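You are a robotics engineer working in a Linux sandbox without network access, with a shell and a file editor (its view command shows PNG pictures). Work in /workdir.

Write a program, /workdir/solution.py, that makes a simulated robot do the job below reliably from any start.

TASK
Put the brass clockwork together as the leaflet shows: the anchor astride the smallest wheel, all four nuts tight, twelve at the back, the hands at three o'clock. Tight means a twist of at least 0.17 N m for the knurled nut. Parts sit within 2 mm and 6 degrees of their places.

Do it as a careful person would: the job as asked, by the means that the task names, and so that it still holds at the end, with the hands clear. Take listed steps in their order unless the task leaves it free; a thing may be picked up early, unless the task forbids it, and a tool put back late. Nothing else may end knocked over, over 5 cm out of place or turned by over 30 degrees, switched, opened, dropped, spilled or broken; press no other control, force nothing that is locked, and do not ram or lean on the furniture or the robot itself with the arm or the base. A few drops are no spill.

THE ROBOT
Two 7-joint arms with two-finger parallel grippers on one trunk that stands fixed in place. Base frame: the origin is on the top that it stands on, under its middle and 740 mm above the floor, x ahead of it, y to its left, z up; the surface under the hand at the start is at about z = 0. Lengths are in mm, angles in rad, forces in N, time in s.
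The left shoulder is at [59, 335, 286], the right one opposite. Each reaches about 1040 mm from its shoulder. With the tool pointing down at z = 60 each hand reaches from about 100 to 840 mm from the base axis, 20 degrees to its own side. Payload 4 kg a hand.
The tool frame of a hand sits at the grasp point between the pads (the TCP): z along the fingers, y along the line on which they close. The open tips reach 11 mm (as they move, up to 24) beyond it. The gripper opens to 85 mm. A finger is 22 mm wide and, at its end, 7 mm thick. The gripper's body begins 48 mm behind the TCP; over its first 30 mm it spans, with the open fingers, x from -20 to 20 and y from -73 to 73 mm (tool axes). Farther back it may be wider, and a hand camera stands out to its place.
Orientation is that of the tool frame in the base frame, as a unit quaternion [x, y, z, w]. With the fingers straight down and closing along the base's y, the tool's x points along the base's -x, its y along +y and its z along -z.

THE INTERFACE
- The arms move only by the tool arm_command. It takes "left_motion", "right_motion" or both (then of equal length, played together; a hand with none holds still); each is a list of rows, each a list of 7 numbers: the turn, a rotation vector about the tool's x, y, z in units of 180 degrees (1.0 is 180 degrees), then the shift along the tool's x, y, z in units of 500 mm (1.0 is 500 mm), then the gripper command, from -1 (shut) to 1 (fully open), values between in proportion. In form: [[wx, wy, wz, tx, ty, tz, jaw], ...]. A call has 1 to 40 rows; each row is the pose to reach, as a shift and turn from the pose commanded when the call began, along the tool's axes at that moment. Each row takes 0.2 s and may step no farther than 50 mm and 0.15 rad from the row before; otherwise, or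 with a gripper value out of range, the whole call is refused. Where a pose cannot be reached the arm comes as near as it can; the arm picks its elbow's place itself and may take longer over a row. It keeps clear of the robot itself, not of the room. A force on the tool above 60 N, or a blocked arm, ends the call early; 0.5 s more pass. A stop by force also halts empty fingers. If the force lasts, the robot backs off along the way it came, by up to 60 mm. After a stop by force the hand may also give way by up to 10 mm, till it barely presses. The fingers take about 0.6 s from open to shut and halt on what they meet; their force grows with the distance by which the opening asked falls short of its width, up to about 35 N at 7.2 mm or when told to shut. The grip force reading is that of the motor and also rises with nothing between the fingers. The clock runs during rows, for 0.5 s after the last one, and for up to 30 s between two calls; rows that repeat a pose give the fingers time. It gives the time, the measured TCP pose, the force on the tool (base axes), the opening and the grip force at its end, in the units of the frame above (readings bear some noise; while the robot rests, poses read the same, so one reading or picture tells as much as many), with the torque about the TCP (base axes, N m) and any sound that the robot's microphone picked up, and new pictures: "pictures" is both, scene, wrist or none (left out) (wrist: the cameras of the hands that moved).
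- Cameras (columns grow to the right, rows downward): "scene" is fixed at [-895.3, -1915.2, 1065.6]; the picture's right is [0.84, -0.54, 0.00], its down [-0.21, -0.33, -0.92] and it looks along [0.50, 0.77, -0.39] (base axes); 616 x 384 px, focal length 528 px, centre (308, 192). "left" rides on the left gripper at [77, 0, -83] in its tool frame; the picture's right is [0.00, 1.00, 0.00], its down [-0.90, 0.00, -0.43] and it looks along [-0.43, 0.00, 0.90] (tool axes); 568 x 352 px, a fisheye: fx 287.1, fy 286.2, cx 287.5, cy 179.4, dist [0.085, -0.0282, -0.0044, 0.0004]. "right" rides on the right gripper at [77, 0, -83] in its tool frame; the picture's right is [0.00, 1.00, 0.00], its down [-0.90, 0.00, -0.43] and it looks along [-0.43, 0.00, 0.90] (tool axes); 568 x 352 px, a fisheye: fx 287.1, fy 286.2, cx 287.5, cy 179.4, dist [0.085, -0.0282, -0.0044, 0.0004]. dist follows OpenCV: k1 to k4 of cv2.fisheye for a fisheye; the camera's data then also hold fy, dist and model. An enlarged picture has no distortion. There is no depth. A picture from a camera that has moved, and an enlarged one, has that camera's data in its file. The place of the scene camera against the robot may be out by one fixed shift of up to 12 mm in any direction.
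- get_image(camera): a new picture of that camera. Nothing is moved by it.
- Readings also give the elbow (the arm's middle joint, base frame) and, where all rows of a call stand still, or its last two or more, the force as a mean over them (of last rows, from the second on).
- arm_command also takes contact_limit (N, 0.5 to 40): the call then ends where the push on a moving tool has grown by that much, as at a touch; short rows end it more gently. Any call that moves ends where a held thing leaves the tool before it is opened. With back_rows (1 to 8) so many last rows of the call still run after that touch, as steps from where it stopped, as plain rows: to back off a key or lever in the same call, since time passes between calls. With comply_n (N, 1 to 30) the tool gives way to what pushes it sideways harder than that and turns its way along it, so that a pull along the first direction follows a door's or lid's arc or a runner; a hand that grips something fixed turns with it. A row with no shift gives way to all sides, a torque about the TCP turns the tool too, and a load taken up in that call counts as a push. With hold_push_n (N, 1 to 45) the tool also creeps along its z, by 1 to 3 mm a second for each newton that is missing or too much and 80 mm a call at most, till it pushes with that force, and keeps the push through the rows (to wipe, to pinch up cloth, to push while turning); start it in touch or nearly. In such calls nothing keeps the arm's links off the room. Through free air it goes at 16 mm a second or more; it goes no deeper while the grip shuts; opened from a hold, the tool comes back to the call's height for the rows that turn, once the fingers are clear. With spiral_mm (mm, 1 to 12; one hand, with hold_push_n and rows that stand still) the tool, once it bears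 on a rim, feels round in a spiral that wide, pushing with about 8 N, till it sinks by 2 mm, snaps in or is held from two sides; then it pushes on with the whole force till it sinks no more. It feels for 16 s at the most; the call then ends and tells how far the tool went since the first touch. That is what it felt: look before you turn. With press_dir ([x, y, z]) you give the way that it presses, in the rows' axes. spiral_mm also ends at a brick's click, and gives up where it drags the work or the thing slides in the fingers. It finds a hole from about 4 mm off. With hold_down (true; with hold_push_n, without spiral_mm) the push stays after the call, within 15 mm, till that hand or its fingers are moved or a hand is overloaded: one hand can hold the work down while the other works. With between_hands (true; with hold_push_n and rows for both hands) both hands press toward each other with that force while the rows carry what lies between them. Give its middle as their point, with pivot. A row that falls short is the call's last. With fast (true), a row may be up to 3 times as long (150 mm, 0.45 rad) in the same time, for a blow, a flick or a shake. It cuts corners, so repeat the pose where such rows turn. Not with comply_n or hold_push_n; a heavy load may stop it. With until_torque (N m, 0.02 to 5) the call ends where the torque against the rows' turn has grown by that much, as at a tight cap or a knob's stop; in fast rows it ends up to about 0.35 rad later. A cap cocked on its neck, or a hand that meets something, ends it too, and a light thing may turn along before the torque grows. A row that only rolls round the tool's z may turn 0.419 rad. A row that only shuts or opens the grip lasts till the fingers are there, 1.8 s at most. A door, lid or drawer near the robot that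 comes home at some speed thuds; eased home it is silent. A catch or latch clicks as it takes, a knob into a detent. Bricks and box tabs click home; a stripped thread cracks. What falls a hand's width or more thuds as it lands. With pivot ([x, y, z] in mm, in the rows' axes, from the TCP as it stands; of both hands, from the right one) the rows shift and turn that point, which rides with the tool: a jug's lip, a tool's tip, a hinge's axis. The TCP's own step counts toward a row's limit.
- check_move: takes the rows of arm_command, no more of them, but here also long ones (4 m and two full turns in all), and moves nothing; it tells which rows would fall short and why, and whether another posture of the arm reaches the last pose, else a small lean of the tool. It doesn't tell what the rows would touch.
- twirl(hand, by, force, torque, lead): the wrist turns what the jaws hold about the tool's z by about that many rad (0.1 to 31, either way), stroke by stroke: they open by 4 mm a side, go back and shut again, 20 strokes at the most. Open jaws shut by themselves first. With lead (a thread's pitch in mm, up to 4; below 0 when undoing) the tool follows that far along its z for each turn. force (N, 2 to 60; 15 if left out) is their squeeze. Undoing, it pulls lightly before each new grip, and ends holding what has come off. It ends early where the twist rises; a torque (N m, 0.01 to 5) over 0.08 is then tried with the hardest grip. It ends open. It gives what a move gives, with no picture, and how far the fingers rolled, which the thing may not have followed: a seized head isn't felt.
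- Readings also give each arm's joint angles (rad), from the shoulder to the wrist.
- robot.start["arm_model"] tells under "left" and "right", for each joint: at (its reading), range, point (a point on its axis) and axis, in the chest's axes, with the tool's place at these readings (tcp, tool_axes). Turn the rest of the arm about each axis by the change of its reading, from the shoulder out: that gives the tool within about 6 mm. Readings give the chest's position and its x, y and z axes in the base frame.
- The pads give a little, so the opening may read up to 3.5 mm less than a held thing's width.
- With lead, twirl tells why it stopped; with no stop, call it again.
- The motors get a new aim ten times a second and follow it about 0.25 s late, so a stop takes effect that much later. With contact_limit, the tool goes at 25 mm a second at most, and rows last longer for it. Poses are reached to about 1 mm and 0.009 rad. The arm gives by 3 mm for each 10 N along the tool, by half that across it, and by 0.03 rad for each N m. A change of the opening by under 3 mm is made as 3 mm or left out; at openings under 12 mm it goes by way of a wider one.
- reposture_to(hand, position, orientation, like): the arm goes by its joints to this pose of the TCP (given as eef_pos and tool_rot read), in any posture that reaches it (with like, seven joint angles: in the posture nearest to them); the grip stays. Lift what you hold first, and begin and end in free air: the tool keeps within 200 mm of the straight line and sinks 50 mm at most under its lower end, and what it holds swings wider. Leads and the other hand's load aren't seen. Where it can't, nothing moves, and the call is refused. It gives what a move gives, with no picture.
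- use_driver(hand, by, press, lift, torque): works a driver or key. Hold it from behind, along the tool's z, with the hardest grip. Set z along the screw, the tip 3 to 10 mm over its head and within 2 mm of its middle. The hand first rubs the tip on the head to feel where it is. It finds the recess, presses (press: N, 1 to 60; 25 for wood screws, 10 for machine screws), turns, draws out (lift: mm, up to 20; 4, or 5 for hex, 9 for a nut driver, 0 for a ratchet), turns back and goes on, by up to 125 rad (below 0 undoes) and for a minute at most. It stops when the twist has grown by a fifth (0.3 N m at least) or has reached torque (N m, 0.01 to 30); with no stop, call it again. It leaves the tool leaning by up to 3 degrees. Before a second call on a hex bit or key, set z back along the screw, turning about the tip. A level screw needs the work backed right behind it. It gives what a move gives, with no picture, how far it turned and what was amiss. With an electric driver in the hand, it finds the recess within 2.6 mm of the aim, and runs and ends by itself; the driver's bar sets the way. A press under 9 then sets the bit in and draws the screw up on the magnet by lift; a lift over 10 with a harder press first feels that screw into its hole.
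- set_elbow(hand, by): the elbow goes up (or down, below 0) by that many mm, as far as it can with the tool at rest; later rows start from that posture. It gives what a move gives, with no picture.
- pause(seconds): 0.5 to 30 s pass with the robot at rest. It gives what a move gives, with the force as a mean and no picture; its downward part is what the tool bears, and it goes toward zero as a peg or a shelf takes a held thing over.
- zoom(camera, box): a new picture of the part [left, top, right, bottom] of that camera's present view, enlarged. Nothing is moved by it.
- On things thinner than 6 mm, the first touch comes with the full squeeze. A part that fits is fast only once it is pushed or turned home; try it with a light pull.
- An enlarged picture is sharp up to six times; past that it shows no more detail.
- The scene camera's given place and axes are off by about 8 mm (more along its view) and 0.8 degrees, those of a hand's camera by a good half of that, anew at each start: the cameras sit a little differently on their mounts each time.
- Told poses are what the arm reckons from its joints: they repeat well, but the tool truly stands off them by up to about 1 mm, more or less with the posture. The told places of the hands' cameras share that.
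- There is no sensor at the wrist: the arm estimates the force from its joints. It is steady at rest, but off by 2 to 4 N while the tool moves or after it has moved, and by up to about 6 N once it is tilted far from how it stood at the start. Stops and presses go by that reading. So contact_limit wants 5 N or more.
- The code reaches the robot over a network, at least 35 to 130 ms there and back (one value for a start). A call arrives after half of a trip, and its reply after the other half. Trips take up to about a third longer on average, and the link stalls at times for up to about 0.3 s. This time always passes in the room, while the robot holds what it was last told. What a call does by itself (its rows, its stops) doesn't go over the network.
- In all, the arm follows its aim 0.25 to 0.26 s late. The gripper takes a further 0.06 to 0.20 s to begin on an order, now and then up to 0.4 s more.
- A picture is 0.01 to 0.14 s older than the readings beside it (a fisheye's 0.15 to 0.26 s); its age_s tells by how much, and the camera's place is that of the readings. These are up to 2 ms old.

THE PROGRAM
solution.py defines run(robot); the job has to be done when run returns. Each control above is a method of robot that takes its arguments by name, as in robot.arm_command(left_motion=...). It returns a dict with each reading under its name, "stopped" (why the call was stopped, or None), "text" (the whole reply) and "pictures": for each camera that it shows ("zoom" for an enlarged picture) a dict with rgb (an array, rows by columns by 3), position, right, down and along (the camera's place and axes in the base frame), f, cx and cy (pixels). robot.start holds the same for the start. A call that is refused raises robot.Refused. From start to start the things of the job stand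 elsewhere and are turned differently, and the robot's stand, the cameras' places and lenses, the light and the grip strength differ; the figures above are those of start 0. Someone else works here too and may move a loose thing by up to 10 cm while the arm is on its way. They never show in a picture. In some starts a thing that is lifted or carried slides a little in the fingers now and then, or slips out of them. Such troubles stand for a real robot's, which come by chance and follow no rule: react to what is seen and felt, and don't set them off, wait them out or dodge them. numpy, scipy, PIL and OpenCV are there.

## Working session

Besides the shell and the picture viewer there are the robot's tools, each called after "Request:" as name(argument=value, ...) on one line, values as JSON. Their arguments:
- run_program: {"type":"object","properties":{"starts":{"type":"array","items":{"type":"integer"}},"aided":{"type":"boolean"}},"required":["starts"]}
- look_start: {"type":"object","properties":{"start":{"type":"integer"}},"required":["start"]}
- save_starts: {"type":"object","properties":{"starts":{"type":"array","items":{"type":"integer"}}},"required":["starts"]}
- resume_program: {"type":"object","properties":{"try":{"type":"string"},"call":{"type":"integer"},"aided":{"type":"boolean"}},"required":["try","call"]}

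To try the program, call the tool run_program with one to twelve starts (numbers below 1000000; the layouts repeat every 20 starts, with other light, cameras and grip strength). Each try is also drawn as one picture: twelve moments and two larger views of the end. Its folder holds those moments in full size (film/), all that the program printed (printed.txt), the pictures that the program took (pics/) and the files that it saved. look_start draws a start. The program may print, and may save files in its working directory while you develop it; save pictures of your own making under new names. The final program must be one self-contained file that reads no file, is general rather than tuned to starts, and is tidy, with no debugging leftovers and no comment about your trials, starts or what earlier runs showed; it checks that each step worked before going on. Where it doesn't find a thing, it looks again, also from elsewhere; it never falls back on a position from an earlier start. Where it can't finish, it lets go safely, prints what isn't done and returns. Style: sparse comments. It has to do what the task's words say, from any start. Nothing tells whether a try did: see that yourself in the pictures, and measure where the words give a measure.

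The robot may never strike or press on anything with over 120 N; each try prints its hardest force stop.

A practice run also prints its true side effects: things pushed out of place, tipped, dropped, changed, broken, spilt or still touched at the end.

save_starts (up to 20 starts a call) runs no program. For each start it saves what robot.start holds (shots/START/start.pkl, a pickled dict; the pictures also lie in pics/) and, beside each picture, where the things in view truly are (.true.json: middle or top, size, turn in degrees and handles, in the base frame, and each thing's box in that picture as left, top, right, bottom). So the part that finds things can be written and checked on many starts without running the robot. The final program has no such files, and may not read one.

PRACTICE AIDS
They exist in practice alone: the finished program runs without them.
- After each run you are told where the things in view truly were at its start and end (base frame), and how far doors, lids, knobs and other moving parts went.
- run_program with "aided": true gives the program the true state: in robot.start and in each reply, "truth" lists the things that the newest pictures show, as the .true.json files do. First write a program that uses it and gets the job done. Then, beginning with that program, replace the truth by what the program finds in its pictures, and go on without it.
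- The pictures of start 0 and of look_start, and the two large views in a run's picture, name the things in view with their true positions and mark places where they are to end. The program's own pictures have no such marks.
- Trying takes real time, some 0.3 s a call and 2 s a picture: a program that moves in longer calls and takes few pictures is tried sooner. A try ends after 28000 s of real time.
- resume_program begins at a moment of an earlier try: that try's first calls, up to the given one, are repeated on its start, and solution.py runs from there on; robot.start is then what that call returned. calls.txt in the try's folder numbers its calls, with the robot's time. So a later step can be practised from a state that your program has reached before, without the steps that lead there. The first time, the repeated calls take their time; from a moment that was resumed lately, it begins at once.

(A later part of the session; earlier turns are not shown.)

```bash
cd /workdir && (./mk_all > /tmp/mk_all.out 2>&1; python q18.py anchor 20 > /tmp/q18a.out 2>&1; python q18.py nut 14 > /tmp/q18n.out 2>&1) > /dev/null 2>&1 &
cd /workdir && nproc && cat src/a_base.py src/b_shapes.py src/d_vision.py
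```

```text
2
"""Assembles the brass clockwork with two arms and their hand cameras.

Lengths are in mm, angles in rad; a pose is a 4 x 4 matrix in the base frame.
"""
import collections
import contextlib
import functools
import itertools

import cv2
import numpy as np
from scipy import ndimage
from scipy.optimize import least_squares
from scipy.spatial.transform import Rotation

PI = np.pi
UP = np.array([0.0, 0.0, 1.0])
ROUND, SQUARE = np.arange(24) * PI / 12, np.arange(4) * PI / 2
inv = np.linalg.inv
norm = np.linalg.norm


# ---------------------------------------------------------------- poses

def pose(at=(0, 0, 0), turn=(0, 0, 0)):
    T = np.eye(4)
    T[:3, :3] = turn if np.ndim(turn) == 2 else cv2.Rodrigues(np.array(turn, float))[0]
    T[:3, 3] = at
    return T


def yawed(angle, at=(0, 0, 0)):
    return pose(at, (0, 0, angle))


def rotvec(R):
    return Rotation.from_matrix(R[:3, :3]).as_rotvec()


def carry(T, points):
    return np.asarray(points, float) @ T[:3, :3].T + T[:3, 3]


def shifted(T, by):
    return pose(T[:3, 3] + by, T[:3, :3])


def nudged(T, step):
    """T shifted by step[:3] and turned by step[3:] about its own origin."""
    return pose(T[:3, 3] + step[:3], pose(turn=step[3:])[:3, :3] @ T[:3, :3])


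def gap(A, B):
    """The step that nudges A to B."""
    return np.r_[B[:3, 3] - A[:3, 3], rotvec(B[:3, :3] @ A[:3, :3].T)]


def dot(a, b):
    return (a * b).sum(-1)


def unit(v):
    return v / np.maximum(norm(v, axis=-1, keepdims=True), 1e-12)


def wrap(angle, period=2 * PI):
    return (angle + period / 2) % period - period / 2


def heading(v):
    return np.arctan2(v[..., 1], v[..., 0])


def flat(angle):
    return np.stack([np.cos(angle), np.sin(angle), np.zeros_like(angle, float)], -1)


def swing(a, b):
    """The shortest rotation vector from direction a to direction b."""
    axis = np.cross(a, b)
    if norm(axis) < 1e-9:
        return np.array([0.0 if a @ b > 0 else PI, 0, 0])
    return unit(axis) * np.arctan2(norm(axis), a @ b)


def tilt_of(T):
    return np.arccos(np.clip(T[..., 2, 2], -1, 1))


def levelled(T):
    return nudged(T, np.r_[0, 0, 0, swing(T[:3, 2], UP * np.sign(T[2, 2]))])


def squared(T, like):
    """T turned about its z by the quarter turns that bring it nearest to another pose."""
    return T @ yawed(-PI / 2 * round(heading((inv(like) @ T)[:3, 0]) / (PI / 2)))


# ---------------------------------------------------------------- shapes

TABLE, BRASS, OAK, PINE, WHITE, DARK, BLUE, RED, SHINY = range(9)


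def disc(radius, z0, z1, paint, at=(0, 0), bore=0.0, trust=1.0, rim=None, solid=True):
    """An upright cylinder; trust weighs its edges in a fit, rim its outer ones; a thing rests on the solid ones."""
    return [1, *at, 0, radius, radius, bore, z0, z1, paint, trust, trust if rim is None else rim, solid]


def box(length, width, z0, z1, paint, at=(0, 0), turn=0.0, bore=0.0, trust=1.0):
    return [0, *at, turn, length / 2, width / 2, bore / 2, z0, z1, paint, trust, trust, True]


def span(lo, hi, origin, ray):
    ray = np.where(np.abs(ray) < 1e-9, 1e-9, ray)
    a, b = (lo - origin) / ray, (hi - origin) / ray
    return np.minimum(a, b), np.maximum(a, b)


class Shape:
    """A rigid thing made of upright prisms, for ray casting, edge fitting and clearances."""

    def __init__(self, prisms):
        self.prisms = np.array(prisms, float)
        (self.round, self.x, self.y, self.turn, self.a, self.b, self.bore,
         self.z0, self.z1, self.paint, self.trust, self.rim, self.solid) = self.prisms.T
        self.round = self.round > 0
        self.paint = self.paint.astype(int)
        self.skin = self._skin()
        self.low, self.high = self.skin.min(0), self.skin.max(0)
        self.middle = (self.low + self.high) / 2
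        self.radius = norm(self.skin - self.middle, axis=1).max()

    def _outline(self, k, a, b, step):
        """Points and outward normals round a circle or rectangle about prism k."""
        if self.round[k]:
            angle = np.linspace(0, 2 * PI, max(10, int(2 * PI * a / step)), endpoint=False)
            out = np.c_[np.cos(angle), np.sin(angle)]
            xy = a * out
        else:
            xy, out = [], []
            for n, depth, half in (((1, 0), a, b), ((0, 1), b, a), ((-1, 0), a, b), ((0, -1), b, a)):
                count = max(2, int(2 * half / step))
                along = (np.arange(count) + 0.5) / count * 2 * half - half
                xy.append(depth * np.array(n) + np.outer(along, (-n[1], n[0])))
                out.append(np.tile(n, (count, 1)))
            xy, out = np.vstack(xy), np.vstack(out)
        R = yawed(self.turn[k])[:2, :2]
        return xy @ R.T + (self.x[k], self.y[k]), out @ R.T

    def _skin(self):
        points = []
        for k in np.flatnonzero(self.solid):
            least, height = min(self.a[k], self.b[k]), self.z1[k] - self.z0[k]
            step = np.clip(max(least, self.a[k] / 4) / 3, 3.5, 60)
            inset = np.arange(0, least - self.bore[k], 1.5 * step)
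            rings = [self._outline(k, self.a[k] - d, self.b[k] - d, 1.5 * step if d else step)[0] for d in inset]
            if not self.round[k]:
                rings[0] = np.vstack([rings[0], self._corners(k, self.a[k], self.b[k])])
            for z in np.linspace(self.z0[k], self.z1[k], 2 + min(8, int(height / step / 2))):
                xy = np.vstack(rings) if z == self.z1[k] else rings[0]
                points.append(np.c_[xy, np.full(len(xy), z)])
        return np.vstack(points)

    def _corners(self, k, a, b):
        return np.array([[a, b], [a, -b], [-a, b], [-a, -b]]) @ yawed(self.turn[k])[:2, :2].T + (self.x[k], self.y[k])

    def _local(self, x, y):
        c, s = np.cos(self.turn), np.sin(self.turn)
        return c * x + s * y, c * y - s * x

    def placed(self, T):
        """The prisms as they stand in another frame, in which this shape has the level pose T."""
        prisms = self.prisms.copy()
        prisms[:, 1:3] = prisms[:, 1:3] @ T[:2, :2].T + T[:2, 3]
        prisms[:, 3] += heading(T[:3, 0])
        prisms[:, 7:9] += T[2, 3]
        return prisms

    def distance(self, points):
        """Distance of each point from the shape, below zero inside; bores count as filled."""
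        x, y = self._local(points[:, :1] - self.x, points[:, 1:2] - self.y)
        dx = np.where(self.round, np.hypot(x, y) - self.a, np.abs(x) - self.a)
        dy = np.where(self.round, -1e3, np.abs(y) - self.b)
        dz = np.maximum(self.z0 - points[:, 2:], points[:, 2:] - self.z1)
        outside = np.sqrt(np.maximum(dx, 0) ** 2 + np.maximum(dy, 0) ** 2 + np.maximum(dz, 0) ** 2)
        return (outside + np.minimum(np.maximum(np.maximum(dx, dy), dz), 0)).min(1)

    def cast(self, eye, rays):
        """Range to the first prism along each unit ray, that prism, and whether a flat face is hit."""
        ox, oy = self._local(eye[0] - self.x, eye[1] - self.y)
        dx, dy = self._local(rays[:, :1], rays[:, 1:2])
        dd = np.maximum(dx * dx + dy * dy, 1e-12)
        mid = -(ox * dx + oy * dy) / dd
        miss = ox * ox + oy * oy - mid * mid * dd

        def through(a, b):
            half = np.sqrt(np.abs(a * a - miss) / dd) * np.sign(a * a - miss)
            (x0, x1), (y0, y1) = span(-a, a, ox, dx), span(-b, b, oy, dy)
            return (np.where(self.round, mid - half, np.maximum(x0, y0)),
                    np.where(self.round, mid + half, np.minimum(x1, y1)))

        lid, floor = span(self.z0, self.z1, eye[2], rays[:, 2:])
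        enter, leave = through(self.a, self.b)
        enter, leave = np.maximum(enter, lid), np.minimum(leave, floor)
        near, far = through(self.bore, self.bore)
        hit = np.where((self.bore > 0) & (near < enter) & (enter < far), far, enter)
        hit = np.where((hit < leave) & (hit > 0), hit, np.inf)
        k = hit.argmin(1)
        rows = np.arange(len(rays))
        return hit[rows, k], k, hit[rows, k] == lid[rows, k]

    def edges(self, eye, step):
        """Points on the edges and contours as seen from eye, their tangents and their weights."""
        rows = []
        for k in range(len(self.prisms)):
            z0, z1 = self.z0[k], self.z1[k]
            for a, b, trust in ((self.a[k], self.b[k], self.rim[k]), (self.bore[k], self.bore[k], self.trust[k])):
                if a <= 0 or trust <= 0:
                    continue
                xy, out = self._outline(k, a, b, step * (2.5 if max(a, b) > 45 else 1))
                one = np.ones((len(xy), 1))
                rows += [np.c_[xy, z * one, -out[:, 1], out[:, 0], 0 * one, trust * one] for z in (z0, z1)]
                if z1 - z0 < 2.5:
                    continue
                if self.round[k]:
                    to = eye[:2] - (self.x[k], self.y[k])
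                    side = heading(to) + np.arccos(min(1, a / norm(to))) * np.array([1, -1])
                    posts = a * np.c_[np.cos(side), np.sin(side)] + (self.x[k], self.y[k])
                else:
                    posts = self._corners(k, a, b)
                count = max(1, int((z1 - z0) / step / 1.5))
                for (x, y), i in itertools.product(posts, range(count)):
                    rows.append([[x, y, z0 + (i + 0.5) / count * (z1 - z0), 0, 0, 1, trust]])
        rows = np.vstack(rows)
        return rows[:, :3], rows[:, 3:6], rows[:, 6]


def clearance(bodies, scene, enough=30.0):
    """The least distance between two lists of (shape, pose), up to enough."""
    least = enough
    for (a, A), (b, B) in itertools.product(bodies, scene):
        if norm(carry(A, a.middle) - carry(B, b.middle)) > a.radius + b.radius + least:
            continue
        between = inv(B) @ A
        for points, shape in ((carry(between, a.skin), b), (carry(inv(between), b.skin), a)):
            points = points[((points > shape.low - least) & (points < shape.high + least)).all(1)]
            if len(points):
                least = min(least, shape.distance(points).min())
        if least < 0:
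            break
    return least


def lowest(bodies):
    return min((shape.skin @ T[2, :3]).min() + T[2, 3] for shape, T in bodies)


# ---------------------------------------------------------------- pictures

def ramp(x, zero, one):
    return np.clip((x - zero) / (one - zero), 0, 1)


def band(x, a, b, c, d):
    return np.minimum(ramp(x, a, b), ramp(x, d, c))


def cast(scene, eye, rays):
    """Range, paint and surface number of the first hit among (shape, pose) pairs."""
    depth = np.full(len(rays), np.inf)
    paint = np.full(len(rays), TABLE)
    surface = np.full(len(rays), -1)
    for n, (shape, T) in enumerate(scene):
        to = carry(T, shape.middle) - eye
        near = np.flatnonzero(to @ to - (rays @ to) ** 2 < (shape.radius + 3) ** 2)
        if len(near):
            t, k, lid = shape.cast(carry(inv(T), eye), rays[near] @ T[:3, :3])
            first = t < depth[near]
            i, k = near[first], k[first]
            skyward = lid[first] != (shape.radius < 50 and abs(T[2, 2]) < 0.5)
            depth[i], paint[i] = t[first], np.where((shape.paint[k] == SHINY) & skyward, WHITE, shape.paint[k])
            surface[i] = 1000 * n + 2 * k + lid[first]
    return depth, paint, surface


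class View:
    """An undistorted picture with its camera's pose, and what hides part of it."""

    def __init__(self, picture, camera, gains=(1, 1, 1), hiding=()):
        self.camera, self.eye, self.hiding = camera, camera[:3, 3], list(hiding)
        self.f, self.centre = picture['f'], np.array([picture['cx'], picture['cy']]) - 0.5
        rgb = np.minimum(picture['rgb'] / np.float32(255) * np.float32(gains), np.float32(min(*gains, 1)))
        self.rgb = cv2.GaussianBlur(rgb, (0, 0), 0.7)
        self.size = np.array(rgb.shape[1::-1])
        self.lab = cv2.cvtColor(self.rgb, cv2.COLOR_RGB2Lab) * np.float32([1, 1.6, 1.2])
        self._paints = None

    @property
    def paints(self):
        """For each paint, how well each pixel matches it, from 0 to 1."""
        if self._paints is None:
            hue, sat, val = cv2.split(cv2.cvtColor(self.rgb, cv2.COLOR_RGB2HSV))
            lit = ramp(val, 0.10, 0.20)
            glare = band(hue, 40, 46, 66, 80) * band(sat, 0.12, 0.22, 0.45, 0.58) * ramp(val, 0.4, 0.6)
            around = cv2.morphologyEx(val, cv2.MORPH_CLOSE, np.ones((int(24 * self.f / max(100, self.eye[2])),) * 2))
            black = np.maximum(ramp(val / np.clip(around, 0.01, 0.55), 0.62, 0.45), ramp(val, 0.14, 0.08))
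            maps = {
                TABLE: band(hue, 85, 110, 180, 195) * ramp(sat, 0.10, 0.20) * (1 - black),
                BRASS: np.minimum(1, glare + band(hue, 36, 42, 62, 80) * ramp(sat, 0.40, 0.55) * lit),
                OAK: band(hue, 12, 20, 36, 42) * ramp(sat, 0.45, 0.58) * lit,
                PINE: np.maximum(glare, band(hue, 15, 24, 44, 54) * band(sat, 0.14, 0.24, 0.45, 0.58) * ramp(val, 0.25, 0.4)),
                WHITE: ramp(sat, 0.24, 0.14) * ramp(val, 0.28, 0.42),
                DARK: np.maximum(black, band(hue, 195, 210, 270, 300) * ramp(val, 0.32, 0.22)),
                BLUE: band(hue, 190, 203, 240, 255) * ramp(sat, 0.22, 0.36) * ramp(val, 0.12, 0.22),
                RED: ramp(np.abs(wrap(hue, 360)), 20, 12) * ramp(sat, 0.35, 0.5) * lit,
                SHINY: np.full(hue.shape, 0.5)}
            self._paints = np.dstack([maps[k] for k in range(len(maps))]).astype(np.float32)
        return self._paints

    @property
    def downward(self):
        """The pixels that look steeply down."""
        return self.rays(np.dstack(np.meshgrid(*map(np.arange, self.size))))[..., 2] < -0.5

    def project(self, points):
        p = (points - self.eye) @ self.camera[:3, :3]
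        return self.centre + self.f * p[..., :2] / np.maximum(p[..., 2:], 1e-3)

    def rays(self, uv):
        xy = (uv - self.centre) / self.f
        return unit(np.concatenate([xy, np.ones(xy.shape[:-1] + (1,))], -1)) @ self.camera[:3, :3].T

    def onto(self, uv, height):
        rays = self.rays(uv)
        return self.eye + rays * (height - self.eye[2]) / np.minimum(rays[..., 2:], -1e-3)

    def shows(self, uv, margin=2):
        return ((uv > margin) & (uv < self.size - 1 - margin)).all(-1)

    def sample(self, image, uv):
        uv = uv.astype(np.float32)
        return cv2.remap(image, uv[..., 0], uv[..., 1], cv2.INTER_LINEAR, borderMode=cv2.BORDER_REPLICATE)

    def presence(self, shape, T, others):
        """How much of the shape's paint shows where it should; None where too little of it is in sight."""
        middle = carry(T, shape.middle)
        across = np.dstack([*np.mgrid[-12:13, -12:13], np.zeros((25, 25))]).reshape(-1, 3) * shape.radius / 12
        points = middle + across @ self.camera[:3, :3].T
        uv = self.project(points)
        paint = cast([(shape, T)], self.eye, unit(points - self.eye))[1]
        due = (paint != TABLE) & (paint != SHINY)
        seen = due & self.shows(uv) & (cast([(shape, T), *others, *self.hiding], self.eye, unit(points - self.eye))[2] < 1000)
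        if seen.sum() < 0.7 * max(1, due.sum()):
            return None
        u, v = np.rint(uv[seen]).astype(int).T
        return self.paints[v, u, paint[seen]].mean()

    def edge_points(self, shape, T, others, spacing):
        """The shape's visible edge points with their normals in the picture and the paints on both sides."""
        scale = norm(carry(T, shape.middle) - self.eye) / self.f
        local, tangent, trust = shape.edges(carry(inv(T), self.eye), spacing * scale)
        P = carry(T, local)
        uv = self.project(P)
        along = self.project(P + 0.1 * tangent @ T[:3, :3].T) - uv
        keep = self.shows(uv, 6) & (norm(along, axis=1) > 0.02 / scale)
        local, P, uv, trust, along = local[keep], P[keep], uv[keep], trust[keep], unit(along[keep])
        normal = along[:, ::-1] * (1, -1)
        scene = [(shape, T), *others, *self.hiding]
        (d0, p0, s0), (d1, p1, s1) = (cast(scene, self.eye, self.rays(uv + k * normal)) for k in (-0.8, 0.8))
        reach = norm(P - self.eye, axis=1)
        slack = 1.0 + 4 * scale
        keep = (cast(scene, self.eye, unit(P - self.eye))[0] > reach - slack) & (s0 != s1)
        keep &= np.minimum(d0, d1) > reach - 2 * slack
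        with np.errstate(invalid='ignore'):
            level = (s0 % 2 == 1) & (s1 % 2 == 1) & (np.abs(d0 - d1) < slack)
        keep &= ((s0 // 1000 == 0) | (s1 // 1000 == 0)) & ~(level & (p0 == p1))
        trust = trust * np.where(p0 == p1, 0.3, 1.0)
        return local[keep], normal[keep], trust[keep], p0[keep], p1[keep]

    def find_edges(self, uv, normal, paint0, paint1, reach):
        """Offset of the best edge along each normal, in pixels, and its strength from 0 to 1."""
        s = np.arange(-reach - 1.5, reach + 1.6, 0.5)
        grid = uv[:, None] + s[:, None] * normal[:, None]
        side = normal[:, None, ::-1] * (1, -1)
        colour = sum(self.sample(self.lab, grid + k * side) for k in (-1.2, 0, 1.2)) / 3
        slope = norm(colour[:, 4:] - colour[:, :-4], axis=2)
        s = s[2:-2]
        score = np.sqrt(slope) * np.exp(-0.5 * (s / (0.8 * reach)) ** 2)
        if reach > 2.5:
            rows = np.arange(len(uv))[:, None]
            for paint, k in ((paint0, -2.0), (paint1, 2.0)):
                at = np.rint(np.clip(grid[:, 2:-2] + k * normal[:, None], 0, self.size - 1)).astype(int)
                score = score * (0.3 + self.paints[at[..., 1], at[..., 0], paint[rows]])
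        peak = (slope[:, 1:-1] >= slope[:, :-2]) & (slope[:, 1:-1] > slope[:, 2:])
        i = (score[:, 1:-1] * peak).argmax(1)
        rows = np.arange(len(uv))
        a, b, c = (slope[rows, i + k] for k in range(3))
        offset = s[i + 1] + 0.25 * np.clip((a - c) / np.minimum(a - 2 * b + c, -1e-6), -1, 1)
        return offset, ramp(b, 2.5, 14) * peak[rows, i]


class Fit:
    """A fitted pose, the share of its edges that were found, and its information matrix."""

    def __init__(self, T, share=0.0, info=None):
        self.T, self.share, self.info = T, share, info


def fit(views, shape, T, spread, others=(), reaches=(8, 5, 3, 2, 2), spacing=6.0):
    """Refines a pose by the edges in the views; spread is the start's uncertainty, as a step."""
    start, prior = T, np.diag(1 / np.square(spread))
    share, info = 0.0, np.zeros((6, 6))
    for reach in reaches:
        found = []
        for view in views:
            local, normal, trust, p0, p1 = view.edge_points(shape, T, others, spacing)
            if len(local):
                uv = view.project(carry(T, local))
                offset, strength = view.find_edges(uv, normal, p0, p1, reach)
                found.append((view, local, normal, uv + offset[:, None] * normal, trust, strength))
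        if not found:
            break
        trust, strength = (np.concatenate([f[k] for f in found]) for k in (4, 5))
        for width in np.geomspace(1.3 * reach, max(1.2, 0.5 * reach), 4):
            error, slope = [], []
            for view, local, normal, target, _, _ in found:
                P = carry(T, local)
                uv = view.project(P)
                error.append(((target - uv) * normal).sum(1))
                depth = (P - view.eye) @ view.camera[:3, 2]
                pull = np.c_[view.f * normal, -((uv - view.centre) * normal).sum(1)] / depth[:, None]
                pull = pull @ view.camera[:3, :3].T
                slope.append(np.c_[pull, np.cross(P - T[:3, 3], pull)])
            error, slope = np.concatenate(error), np.vstack(slope)
            weight = trust * strength * np.maximum(0, 1 - (error / width) ** 2) ** 2 / (0.75 * reach) ** 2
            info = slope.T @ (slope * weight[:, None])
            T = nudged(T, np.linalg.solve(info + prior, slope.T @ (weight * error) + prior @ gap(T, start)))
        share = (trust * (strength > 0.15) * (np.abs(error) < 1.2)).sum() / trust.sum()
    return Fit(T, share, info)


def fit_about(hop, views, shape, T, *settings):
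    """A fit from T, or from starts hop mm round it if that one is poor."""
    best = fit(views, shape, T, *settings)
    for angle in np.arange(6) * PI / 3:
        if best.share > 0.62:
            break
        found = fit(views, shape, shifted(T, hop * flat(angle)), *settings)
        best = found if found.share > best.share + 0.04 else best
    return best


def grounded(kind, T, eye, ground):
    """The pose shifted along the line of sight until the part rests on the ground."""
    sight = T[:3, 3] - eye
    return shifted(T, sight * (ground - lowest([(kind.shape, T)])) / min(sight[2], -50))


def solve_mount(sightings):
    """A camera's offset from its told pose, the block's pose and the worst misfit.

    Each sighting is the told pose, the block's pose in the camera's frame, and its information matrix.
    """
    told, seen, _ = sightings[-1]
    level = yawed(heading((told @ seen)[:3, 0]), (told @ seen)[:3, 3] * (1, 1, 0))
    noise = np.diag(np.square([0.3, 0.3, 0.3, 0.0015, 0.0015, 0.0015]))
    weights = [np.linalg.cholesky(inv(inv(info + 1e-6 * np.eye(6)) + noise)).T for _, _, info in sightings]

    def misfit(x):
        mount, block = pose(x[:3], x[3:6]), nudged(level, x[6:])
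        errors = [weight @ gap(block, told @ mount @ seen) for (told, seen, _), weight in zip(sightings, weights)]
        return np.concatenate([x / (5, 5, 7, 0.015, 0.015, 0.015, 30, 30, 0.4, 0.001, 0.001, 0.1), *errors])

    x = least_squares(misfit, np.zeros(12), loss='soft_l1', f_scale=2, x_scale=[1, 1, 1, 0.003, 0.003, 0.003] * 2).x
    return pose(x[:3], x[3:6]), nudged(level, x[6:]), np.abs(misfit(x)[12:]).max()
```

```bash
cd /workdir && cat src/e_search.py src/f_arm.py
```

```text
# ---------------------------------------------------------------- finding things

@functools.lru_cache(None)
def stances(kind):
    """The ways in which a thing may rest, upright first, each as poses of all yaws with its middle over the origin."""
    def rested(turn, lean=0, roll=0):
        T = yawed(turn) @ pose(turn=(0, lean, 0)) @ yawed(roll)
        return shifted(T, -carry(T, kind.shape.middle) * (1, 1, 0) - lowest([(kind.shape, T)]) * UP)

    count = max(1, round(kind.period / np.clip(8 / kind.shape.radius, 0.08, 0.26)))
    return [[rested(kind.period * k / count) for k in range(count)],
            *([rested(PI * k / 10, *lean) for k in range(20)] for lean in kind.leans)]


class Search:
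    """What the known things leave unexplained in a view, and templates matched to that."""

    def __init__(self, view, scene, ground, on_table):
        self.view, self.scene, self.ground, self.on_table = view, list(scene), ground, on_table
        self.uv = np.dstack(np.meshgrid(*(np.arange(0, n, 2.0) for n in view.size)))
        self.rays = view.rays(self.uv).reshape(-1, 3)
        self.paints = view.paints[::2, ::2]
        self.depth = np.full(len(self.rays), np.inf)
        self.paint = np.full(len(self.rays), TABLE)
        self.explain(self.scene + view.hiding)

    def explain(self, bodies):
        depth, paint, _ = cast(bodies, self.view.eye, self.rays)
        nearer = depth < self.depth
        self.depth[nearer], self.paint[nearer] = depth[nearer], paint[nearer]
        shape = self.paints.shape[:2]
        paint, reach = self.paint.reshape(shape), np.ones((5, 5), np.uint8)
        known = np.dstack([cv2.dilate((paint == k).astype(np.uint8), reach) for k in range(SHINY + 1)])
        self.loose = np.maximum(0, self.paints - (self.paints * known).max(2, keepdims=True)) * (1 - known[..., SHINY:])
        self.loose[..., TABLE] = self.loose[..., SHINY] = 0
        level = np.where(np.isfinite(self.depth), self.view.eye[2] + self.depth * self.rays[:, 2], -1)
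        self.level = level.reshape(shape).astype(np.float32)

    def seeds(self, kind):
        """Places where enough unexplained paint of the kind's colour lies together."""
        height = kind.shape.middle[2]
        scale = 2 * (self.view.eye[2] - height) / max(0.5, -self.view.camera[2, 2]) / self.view.f
        size = 0.5 * kind.shape.radius / scale
        mass = cv2.GaussianBlur(self.loose[..., kind.paint] * (self.rays[:, 2] < -0.35).reshape(self.uv.shape[:2]),
                                (0, 0), size, borderType=cv2.BORDER_CONSTANT)
        peaks = (mass == ndimage.maximum_filter(mass, 2 * int(size) + 1)) & (mass > 0.04)
        spots = []
        for uv in self.uv[peaks][np.argsort(-mass[peaks])]:
            for level in (TOP, DECK, 0):
                spot = self.view.onto(uv, level + height)
                if self.ground(spot) >= level:
                    break
            if self.on_table(spot) > -0.5 * kind.shape.radius:
                spots.append(spot)
        return spots[:10]

    def match(self, kind, poses, seed, slack=0.6):
        """The best of the poses shifted near the seed, and its quality up to 1."""
        view, radius = self.view, kind.shape.radius
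        step = radius / 15
        n = int(15 / max(0.5, unit(view.eye - seed)[2])) + 3
        m = n + int(15 * slack)
        cells = np.dstack([*np.mgrid[-m:m + 1, -m:m + 1], np.zeros((2 * m + 1,) * 2)]) * step + seed
        uv = view.project(cells)
        blur = max(0.3, 0.2 * step * view.f / norm(view.eye - seed))
        used = {WHITE if paint == SHINY else paint for paint in kind.shape.paint}
        patch = {k: view.sample(cv2.GaussianBlur(self.loose[..., k], (0, 0), blur), uv / 2) for k in used}
        seen = (view.shows(uv) & (view.sample(self.level, uv / 2) < seed[2] + 3 + 5 * (kind in WHEELS)))
        seen = seen.astype(np.float32)
        rays = unit(cells[m - n:m + n + 1, m - n:m + n + 1].reshape(-1, 3) - view.eye)

        def total(image, mask):
            return cv2.matchTemplate(image, mask.astype(np.float32), cv2.TM_CCORR)

        best, floor = (-1.0, None), self.ground(seed)
        for T in poses:
            T = shifted(T, (*seed[:2], floor))
            paint = cast([(kind.shape, T)], view.eye, rays)[1].reshape(2 * n + 1, -1)
            on = (paint != TABLE) & (paint != SHINY)
            ring = ndimage.binary_dilation(paint != TABLE, iterations=2) & (paint == TABLE)
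            shown = total(seen, on)
            quality = sum(total(patch[k] * seen, paint == k) for k in used) / (shown + 1e-3)
            quality -= 0.8 * total(patch[kind.paint] * seen, ring) / (total(seen, ring) + 1e-3)
            quality *= ramp(shown / max(1, on.sum()), *((0.1, 0.3) if radius > 85 else (0.5, 0.85)))
            i = np.unravel_index(quality.argmax(), quality.shape)
            if quality[i] > best[0]:
                best = quality[i], shifted(T, (np.r_[i, m - n] - (m - n)) * step)
        return best

    def best(self, kind, seed, poses):
        """A fitted thing of this kind near the seed and in this stance, if there is one."""
        quality, T = self.match(kind, poses, seed)
        if quality < 0.25:
            return None
        middle, leaning = carry(T, kind.shape.middle), tilt_of(T) > 0.1
        if leaning:
            poses = [yawed(turn) @ shifted(T, -np.r_[middle[:2], self.ground(seed)]) for turn in np.arange(-3, 4) * 0.08]
        quality, T = self.match(kind, poses, np.r_[middle[:2], seed[2]], 0.2)
        if quality < 0.3:
            return None
        size = kind.shape.radius / 15 * self.view.f / norm(self.view.eye - seed)
        lean = 0.15 if leaning else 0.03 if kind in (PLATE, *WHEELS) else 0.003
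        settings = ([8, 8, 3 if lean > 0.01 else 0.5, lean, lean, 0.2], self.scene,
                    np.geomspace(max(3, 1.5 * size), 2, 5), 4)
        found = fit([self.view], kind.shape, T, *settings)
        if found.share < 0.72 and not kind.reversible and kind.under:
            T = grounded(kind, found.T @ kind.flip, self.view.eye, self.ground(seed))
            over = fit([self.view], kind.shape, T, *settings)
            found = over if over.share > found.share + 0.1 else found
        thing = Thing(kind, found.T, (quality + found.share) / 2)
        if kind not in PARTS:
            return thing if self.on_table(thing.middle) > 0 and (kind is not TRAY or thing.score > 0.62) else None
        if not self.view.shows(self.view.project(carry(thing.T, kind.shape.skin))).all():
            thing.score *= 0.88
        return thing

    def find(self, wanted):
        """Things of the wanted kinds (listed once for each that is missing), the surest first."""
        wanted, found = list(wanted), []
        for count, needed in ((1, SURE), (None, 0.5)):
            offers = [self.best(kind, seed, poses) for kind in dict.fromkeys(wanted)
                      for seed in self.seeds(kind) for poses in stances(kind)[:count]]
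            for thing in sorted(filter(None, offers), key=lambda thing: -thing.score):
                if thing.score < needed:
                    break
                if thing.kind in wanted and all(norm(thing.middle - other.middle) > 20 for other in found):
                    found.append(thing)
                    wanted.remove(thing.kind)
                    self.scene.append(thing.body)
                    self.explain([thing.body])
        return found


def find_leaflet(views, on_table):
    """The leaflet's pose, from the longest straight border of white on green well inside the table."""
    points, inward = [], []
    for view in views:
        green, white = (cv2.GaussianBlur(view.paints[..., k], (0, 0), 1.5) for k in (TABLE, WHITE))
        v, u = np.nonzero((green > 0.4) & (white > 0.25) & view.downward)
        uv, slope = np.c_[u, v].astype(float), np.dstack(np.gradient(green)[::-1])[v, u]
        points.append(view.onto(uv, 0))
        inward.append(view.onto(uv - unit(slope), 0) - points[-1])
    points, inward = np.vstack(points), np.vstack(inward)
    inside = np.array([on_table(p) > 70 for p in points], bool)
    points, inward, best = points[inside], inward[inside], (32, None)
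    for angle in np.arange(0, 2 * PI, 0.015):
        local = carry(yawed(-angle), points[inward @ flat(angle) > 0])
        if len(local) < 50:
            continue
        cells = np.histogram2d(local[:, 0], local[:, 1], 240, [(-1200, 1200)] * 2)[0] > 0
        cells = cells[1:] | cells[:-1]
        lengths = ndimage.uniform_filter1d(cells.astype(float), 42, axis=1) * 42
        i, j = np.unravel_index(lengths.argmax(), lengths.shape)
        if lengths[i, j] > best[0]:
            near = (np.abs(local[:, :2] - (10 * i - 1190, 10 * j - 1200)) < (10, 230)).all(1)
            best = lengths[i, j], carry(yawed(angle), local[near]), angle
    if best[1] is None:
        return None
    *along, x, y = cv2.fitLine(best[1][:, :2].astype(np.float32), cv2.DIST_HUBER, 0, 0.1, 0.001).ravel()
    foot = yawed(best[2] + wrap(heading(np.array(along)) - PI / 2 - best[2], PI), (x, y, 0))
    ends = np.percentile(carry(inv(foot), best[1])[:, 1], (0.5, 99.5))
    return foot @ pose((0, ends.mean(), 0))


# ---------------------------------------------------------------- an arm and its camera

FLIP = np.diag([1.0, -1.0, -1.0])
JOINT_AXES = np.array([(0, 0, 1)] + [(0, 1, 0), (0, 0, -1)] * 3)
GRAIN = np.array([1, 1, 1, 300, 300, 300])
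TABLE_GREEN = np.array([100, 138, 110]) / 255


class Setback(Exception):
    """A step did not work; the job goes back to looking."""


class Refusal(Setback):
    """The robot would not take an order; nothing has moved."""


class Slip(Setback):
    """What was held has left the fingers."""


def pointing_down(yaw, lean=(0, 0, 0)):
    return pose(turn=lean)[:3, :3] @ yawed(yaw)[:3, :3] @ FLIP


def told_camera(picture):
    u, _, vt = np.linalg.svd(np.c_[picture['right'], picture['down'], picture['along']])
    return pose(picture['position'], u @ vt)


def straight(A, B, shift=40.0, turn=0.13):
    step = gap(A, B)
    count = int(max(1, np.ceil(norm(step[:3]) / shift), np.ceil(norm(step[3:]) / turn)))
    return [nudged(A, step * (k + 1) / count) for k in range(count)]


def paced(poses, shift=42.0, turn=0.135):
    """Rows along a line of poses that start and end slowly."""
    steps = [gap(A, B) for A, B in zip(poses, poses[1:])]
    marks = np.cumsum([0] + [max(norm(s[:3]) / shift, norm(s[3:]) / turn, 1e-6) for s in steps])
    speeds = [0.4, 0.4]
    while sum(speeds) < marks[-1]:
        speeds.insert(len(speeds) // 2, 0.75 if len(speeds) < 4 else 1.0)
    rows = []
    for mark in np.cumsum(speeds) / sum(speeds) * marks[-1]:
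        k = min(np.searchsorted(marks, mark), len(steps)) - 1
        rows.append(nudged(poses[k], steps[k] * (mark - marks[k]) / (marks[k + 1] - marks[k])))
    return rows


class Arm:
    def __init__(self, robot, readings, side):
        self.robot, self.readings, self.side = robot, readings, side
        self.sign = 1 if side == 'left' else -1
        self.mirror = np.array([-self.sign, 1] * 3 + [-self.sign])
        self.base = np.r_[robot.start['arm_model'][side]['point'][0][:2], 0]
        self.shoulder = self.base + SHOULDER_HEIGHT * UP
        self.lens = robot.start['pictures'][side]
        self.camera_in_tool = inv(self.tool) @ told_camera(self.lens)
        self.mount, self.gains, self.calibrated = np.eye(4), np.ones(3), False
        self.width, self.load, self.load_in_tool, self.load_width = 85.0, None, None, 0.0
        self.mishaps = []

    def reading(self, name):
        return self.readings[f'{self.side}_{name}']

    @property
    def tool(self):
        return pose(self.reading('eef_pos'), Rotation.from_quat(self.reading('tool_rot')).as_matrix())

    @property
    def opening(self):
        return self.reading('grip_width')

    @property
    def empty(self):
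        return self.opening < 0.4 * self.load_width

    # Shape and reach

    def joints(self, T):
        """Elbow and wrist for tool poses, with the elbow up."""
        wrist = T[..., :3, 3] - HAND * T[..., :3, 2]
        span, line = norm(wrist - self.shoulder, axis=-1, keepdims=True), unit(wrist - self.shoulder)
        along = np.clip((span ** 2 + UPPER_ARM ** 2 - FOREARM ** 2) / (2 * span), 0, UPPER_ARM)
        return self.shoulder + along * line + np.sqrt(UPPER_ARM ** 2 - along ** 2) * unit(UP - line[..., 2:] * line), wrist

    def posture(self, T):
        """The joint angles for tool poses, with the elbow up."""
        elbow, wrist = self.joints(T)
        azimuth, forearm = heading(wrist - self.shoulder), unit(wrist - elbow)
        upper, fore = (np.arctan2(dot(v, flat(azimuth)), v[..., 2]) for v in (elbow - self.shoulder, forearm))
        side = flat(azimuth + PI / 2)
        R = np.stack([np.cross(side, forearm), side, forearm], -2) @ (T @ yawed(PI))[..., :3, :3]
        twist, roll = heading(R[..., 2]), heading(R[..., 2, :] * (-1, 1, 0))
        return self.mirror * np.stack([azimuth, upper, 0 * roll, wrap(fore - upper), -twist, tilt_of(R), -roll], -1)

    def tool_at(self, angles):
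        T = pose(self.shoulder)
        for angle, axis, length in zip(angles * self.mirror, JOINT_AXES, (0, UPPER_ARM, 0, FOREARM, 0, HAND, 0)):
            T = T @ pose(turn=angle * axis) @ pose(length * UP)
        return T @ yawed(PI)

    def strain(self, T):
        """How awkward tool poses are; infinite where the arm cannot take them."""
        T = np.asarray(T)
        angles = np.moveaxis(self.posture(T), -1, 0)
        inward, (twist, hinge, roll) = angles[0], np.abs(angles[4:])
        out = self.joints(T)[1] - self.shoulder
        span = norm(out, axis=-1)
        within = ((247 < span) & (span < 722) & (norm(out[..., :2], axis=-1) > 140) & (-2.9 < inward) & (inward < 1.6)
                  & (twist < 2.2) & (0.08 < hinge) & (hinge < 1.95) & (roll < 2.6))
        cost = ((roll / 2) ** 4 + 0.2 * roll + (twist / 1.7) ** 4 + ramp(span, 660, 722) + ramp(span, 275, 247)
                + ramp(hinge, 0.3, 0.05) + ramp(-self.sign * T[..., 1, 3], 0, 330))
        return np.where(within, cost, np.inf)

    def reaches(self, T):
        return np.isfinite(self.strain(T)).all()

    def hand(self, T=None):
        T = self.tool if T is None else T
        bodies = [(gripper(self.opening), T)]
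        return bodies + [(self.load.kind.shape, T @ self.load_in_tool)] if self.load else bodies

    def limbs(self, T=None):
        elbow, wrist = self.joints(self.tool if T is None else T)
        if T is None:
            elbow = np.array(self.reading('elbow'), float)
        return [link(self.shoulder, elbow), link(elbow, wrist)]

    def polar(self, T):
        """Azimuth, radius, height, roll and lean of a tool pose about this arm's base."""
        out = T[:3, 3] - self.base
        azimuth, lean = heading(out), swing(-UP, T[:3, 2])
        roll = wrap(heading(pose(turn=-lean)[:3, :3] @ T[:3, 0]) - azimuth)
        return np.r_[azimuth, norm(out[:2]), out[2], roll, carry(yawed(-azimuth), lean)[:2]]

    def from_polar(self, c):
        return yawed(c[0], self.base) @ pose((c[1], 0, c[2]), pointing_down(c[3], (c[4], c[5], 0)))

    def legs(self, stops):
        """Lines of poses through the stops, each with whether the joints sweep it or the tool goes straight."""
        drift = self.reading('joint angles') - self.posture(self.tool)
        for A, B in zip([self.tool, *stops], stops):
            a, b = self.posture(A) + drift, self.posture(B)
            plain = np.abs(b - self.posture(A))[::2].max() < 0.05 or np.abs(b - a)[::2].max() < 0.45
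            if plain and (self.reaches(straight(A, B, 25)) or not self.reaches(A)):
                yield False, straight(A, B, 25)
                continue
            drift, off = 0, gap(self.tool_at(a), A)
            pieces = int(abs(b[0] - a[0]) / 1.2) + 1
            count = int(np.abs((b - a) * (24, 24, 8, 16, 8, 12, 6)).max() / pieces) + 1
            for shares in np.linspace(0, 1, pieces * count + 1)[1:].reshape(pieces, count):
                yield True, [nudged(self.tool_at(a + (b - a) * s), off * (1 - s)) for s in shares]

    def detours(self, goal, random):
        """Stops on the way to the goal, the low and direct ways first."""
        yield []
        for rise in (0, 35, 75, 130, 200, 280):
            level = max(self.tool[2, 3], goal[2, 3]) + rise
            up, over = (shifted(T, (level - T[2, 3]) * UP) for T in (self.tool, goal))
            a, b = self.polar(up), self.polar(over)
            drawn_in = ([np.r_[c[0], radius, c[2:]] for c in (a, b)] for radius in (280, 180))
            for bends in ([], [np.r_[b[0], a[1:]]], [np.r_[a[0], b[1:]]], *drawn_in):
                yield [up, *map(self.from_polar, bends), over]
        for _ in range(60):
            up, over = (T @ pose((0, 0, -random.choice((0, 40, 90)))) for T in (self.tool, goal))
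            a, b = self.polar(up), self.polar(over)
            via = a + (b - a) * random.random(6)
            via[1:3], via[4:] = random.uniform((250, 170), (560, 450)), 0
            yield [up, self.from_polar(via), over]

    def routes(self, goal, random):
        for stops in self.detours(goal, random):
            stops = [B for A, B in zip([self.tool, *stops], stops) if norm(gap(A, B) * GRAIN) > 2]
            stops = [T for T in stops if norm(gap(T, goal) * GRAIN) > 2] + [goal]
            if self.reaches(stops):
                yield list(self.legs(stops))

    # Moving

    def call(self, name, **arguments):
        try:
            reply = getattr(self.robot, name)(**arguments)
        except self.robot.Refused as refusal:
            raise Refusal(f'{name} was refused: {refusal}')
        self.readings.update(reply)
        if self.load:
            self.load.T = self.tool @ self.load_in_tool
            if self.empty:
                raise Slip(f'the {self.load.kind.name} left the fingers')
        return reply

    def rows(self, poses):
        back, jaw = inv(self.tool), float(np.clip(self.width / 42.5 - 1, -1, 1))
        return [[*map(float, np.r_[rotvec(back @ T) / PI, (back @ T)[:3, 3] / 500]), jaw] for T in poses]

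    def send(self, poses, **options):
        """Runs through the poses; gives the reason if something stopped the arm."""
        while poses:
            count = 40 if options else 20
            batch, poses = poses[:count], poses[count:]
            reply = self.call('arm_command', **{self.side + '_motion': self.rows(batch)}, pictures='none', **options)
            if reply['stopped']:
                return reply['stopped']
            miss = gap(self.tool, batch[-1])
            if 'hold_push_n' not in options and (norm(miss[:3]) > 14 or norm(miss[3:]) > 0.06):
                return 'the arm fell short'
        return None

    def follow(self, line):
        rows = paced(line)
        stop = self.send(rows + [rows[-1]] * 2)
        if stop:
            self.mishaps.append(line[-1])
            raise Setback(stop)

    def sweep(self, line):
        """Goes by the joints to the line's end, which also keeps the elbow up."""
        T = line[-1]
        try:
            stop = self.call('reposture_to', hand=self.side, position=T[:3, 3].tolist(), like=self.posture(T).tolist(),
                             orientation=Rotation.from_matrix(T[:3, :3]).as_quat().tolist())['stopped']
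        except Refusal:
            return self.follow([self.tool, *line])
        if stop:
            raise Setback(stop)

    def move(self, goal):
        self.follow([self.tool, goal])

    def wind(self, goal):
        """Moves to a goal nearby, rolling by way of the middle of the wrist's range."""
        a, b = self.polar(self.tool), self.polar(goal)
        self.follow([self.from_polar(c) for c in np.linspace(a, b, 5)])

    def unwind(self):
        """Takes the wrist off its stop and a sunken elbow up, with the tool in its place."""
        roll = self.reading('joint angles')[6]
        if abs(roll) > 2.95:
            self.send(straight(self.tool, self.tool @ yawed(-0.6 * self.sign * np.sign(roll))))
        sunk = self.joints(self.tool)[0][2] - self.reading('elbow')[2]
        if sunk > 120:
            self.call('set_elbow', hand=self.side, by=float(sunk))

    def settle(self, goal, within):
        """Takes out what is left between the measured pose and the goal."""
        for _ in range(3):
            miss = gap(self.tool, goal)
            if norm(miss[:3]) < within and norm(miss[3:]) < 0.012:
                break
            self.move(goal)

    def set_fingers(self, width):
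        if width == self.width and abs(width - self.opening) < 3:
            return
        self.width = width
        self.call('arm_command', **{self.side + '_motion': self.rows([self.tool] * 4)}, pictures='none')

    # Looking

    def zoom(self, box):
        picture = self.robot.zoom(camera=self.side, box=[float(x) for x in box])['pictures']['zoom']
        return View(picture, told_camera(picture) @ self.mount, self.gains, self.hand()[:1])

    def look(self, point, radius):
        """An enlarged view of what lies within the radius of a point."""
        p = carry(inv(self.tool @ self.camera_in_tool @ self.mount), point)
        lens, size = self.lens, np.array(self.lens['rgb'].shape[1::-1])
        uv = cv2.fisheye.distortPoints((p[:2] / p[2]).reshape(1, 1, 2), np.diag([lens['f'], lens['fy'], 1.0]),
                                       np.array(lens['dist'], float)).ravel() + (lens['cx'], lens['cy'])
        uv = np.clip(uv, 12, size - 12)
        half = np.minimum(max(47, lens['f'] * np.arctan(radius / norm(p))), np.minimum(uv, size - uv))
        return self.zoom([*(uv - half), *(uv + half)])

    def look_wide(self):
        return self.zoom([0, 0, *self.lens['rgb'].shape[1::-1]])

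    def balance_colours(self, view):
        hue, sat, val = cv2.split(cv2.cvtColor(view.rgb, cv2.COLOR_RGB2HSV))
        green = (hue > 68) & (hue < 190) & (sat > 0.1) & (val > 0.18) & view.downward
        if green.mean() > 0.05:
            self.gains = self.gains * TABLE_GREEN / np.median(view.rgb[green], axis=0)

    def gaze(self, point, R, distance, slant=0.2, aside=0.0):
        """The tool pose from which the camera sees a point at this distance, slant rad off the tool's axis."""
        sight = unit(np.array([-np.tan(slant), np.tan(aside), 1]))
        return pose(point - R @ (CAMERA_AT + distance * sight), R)
```

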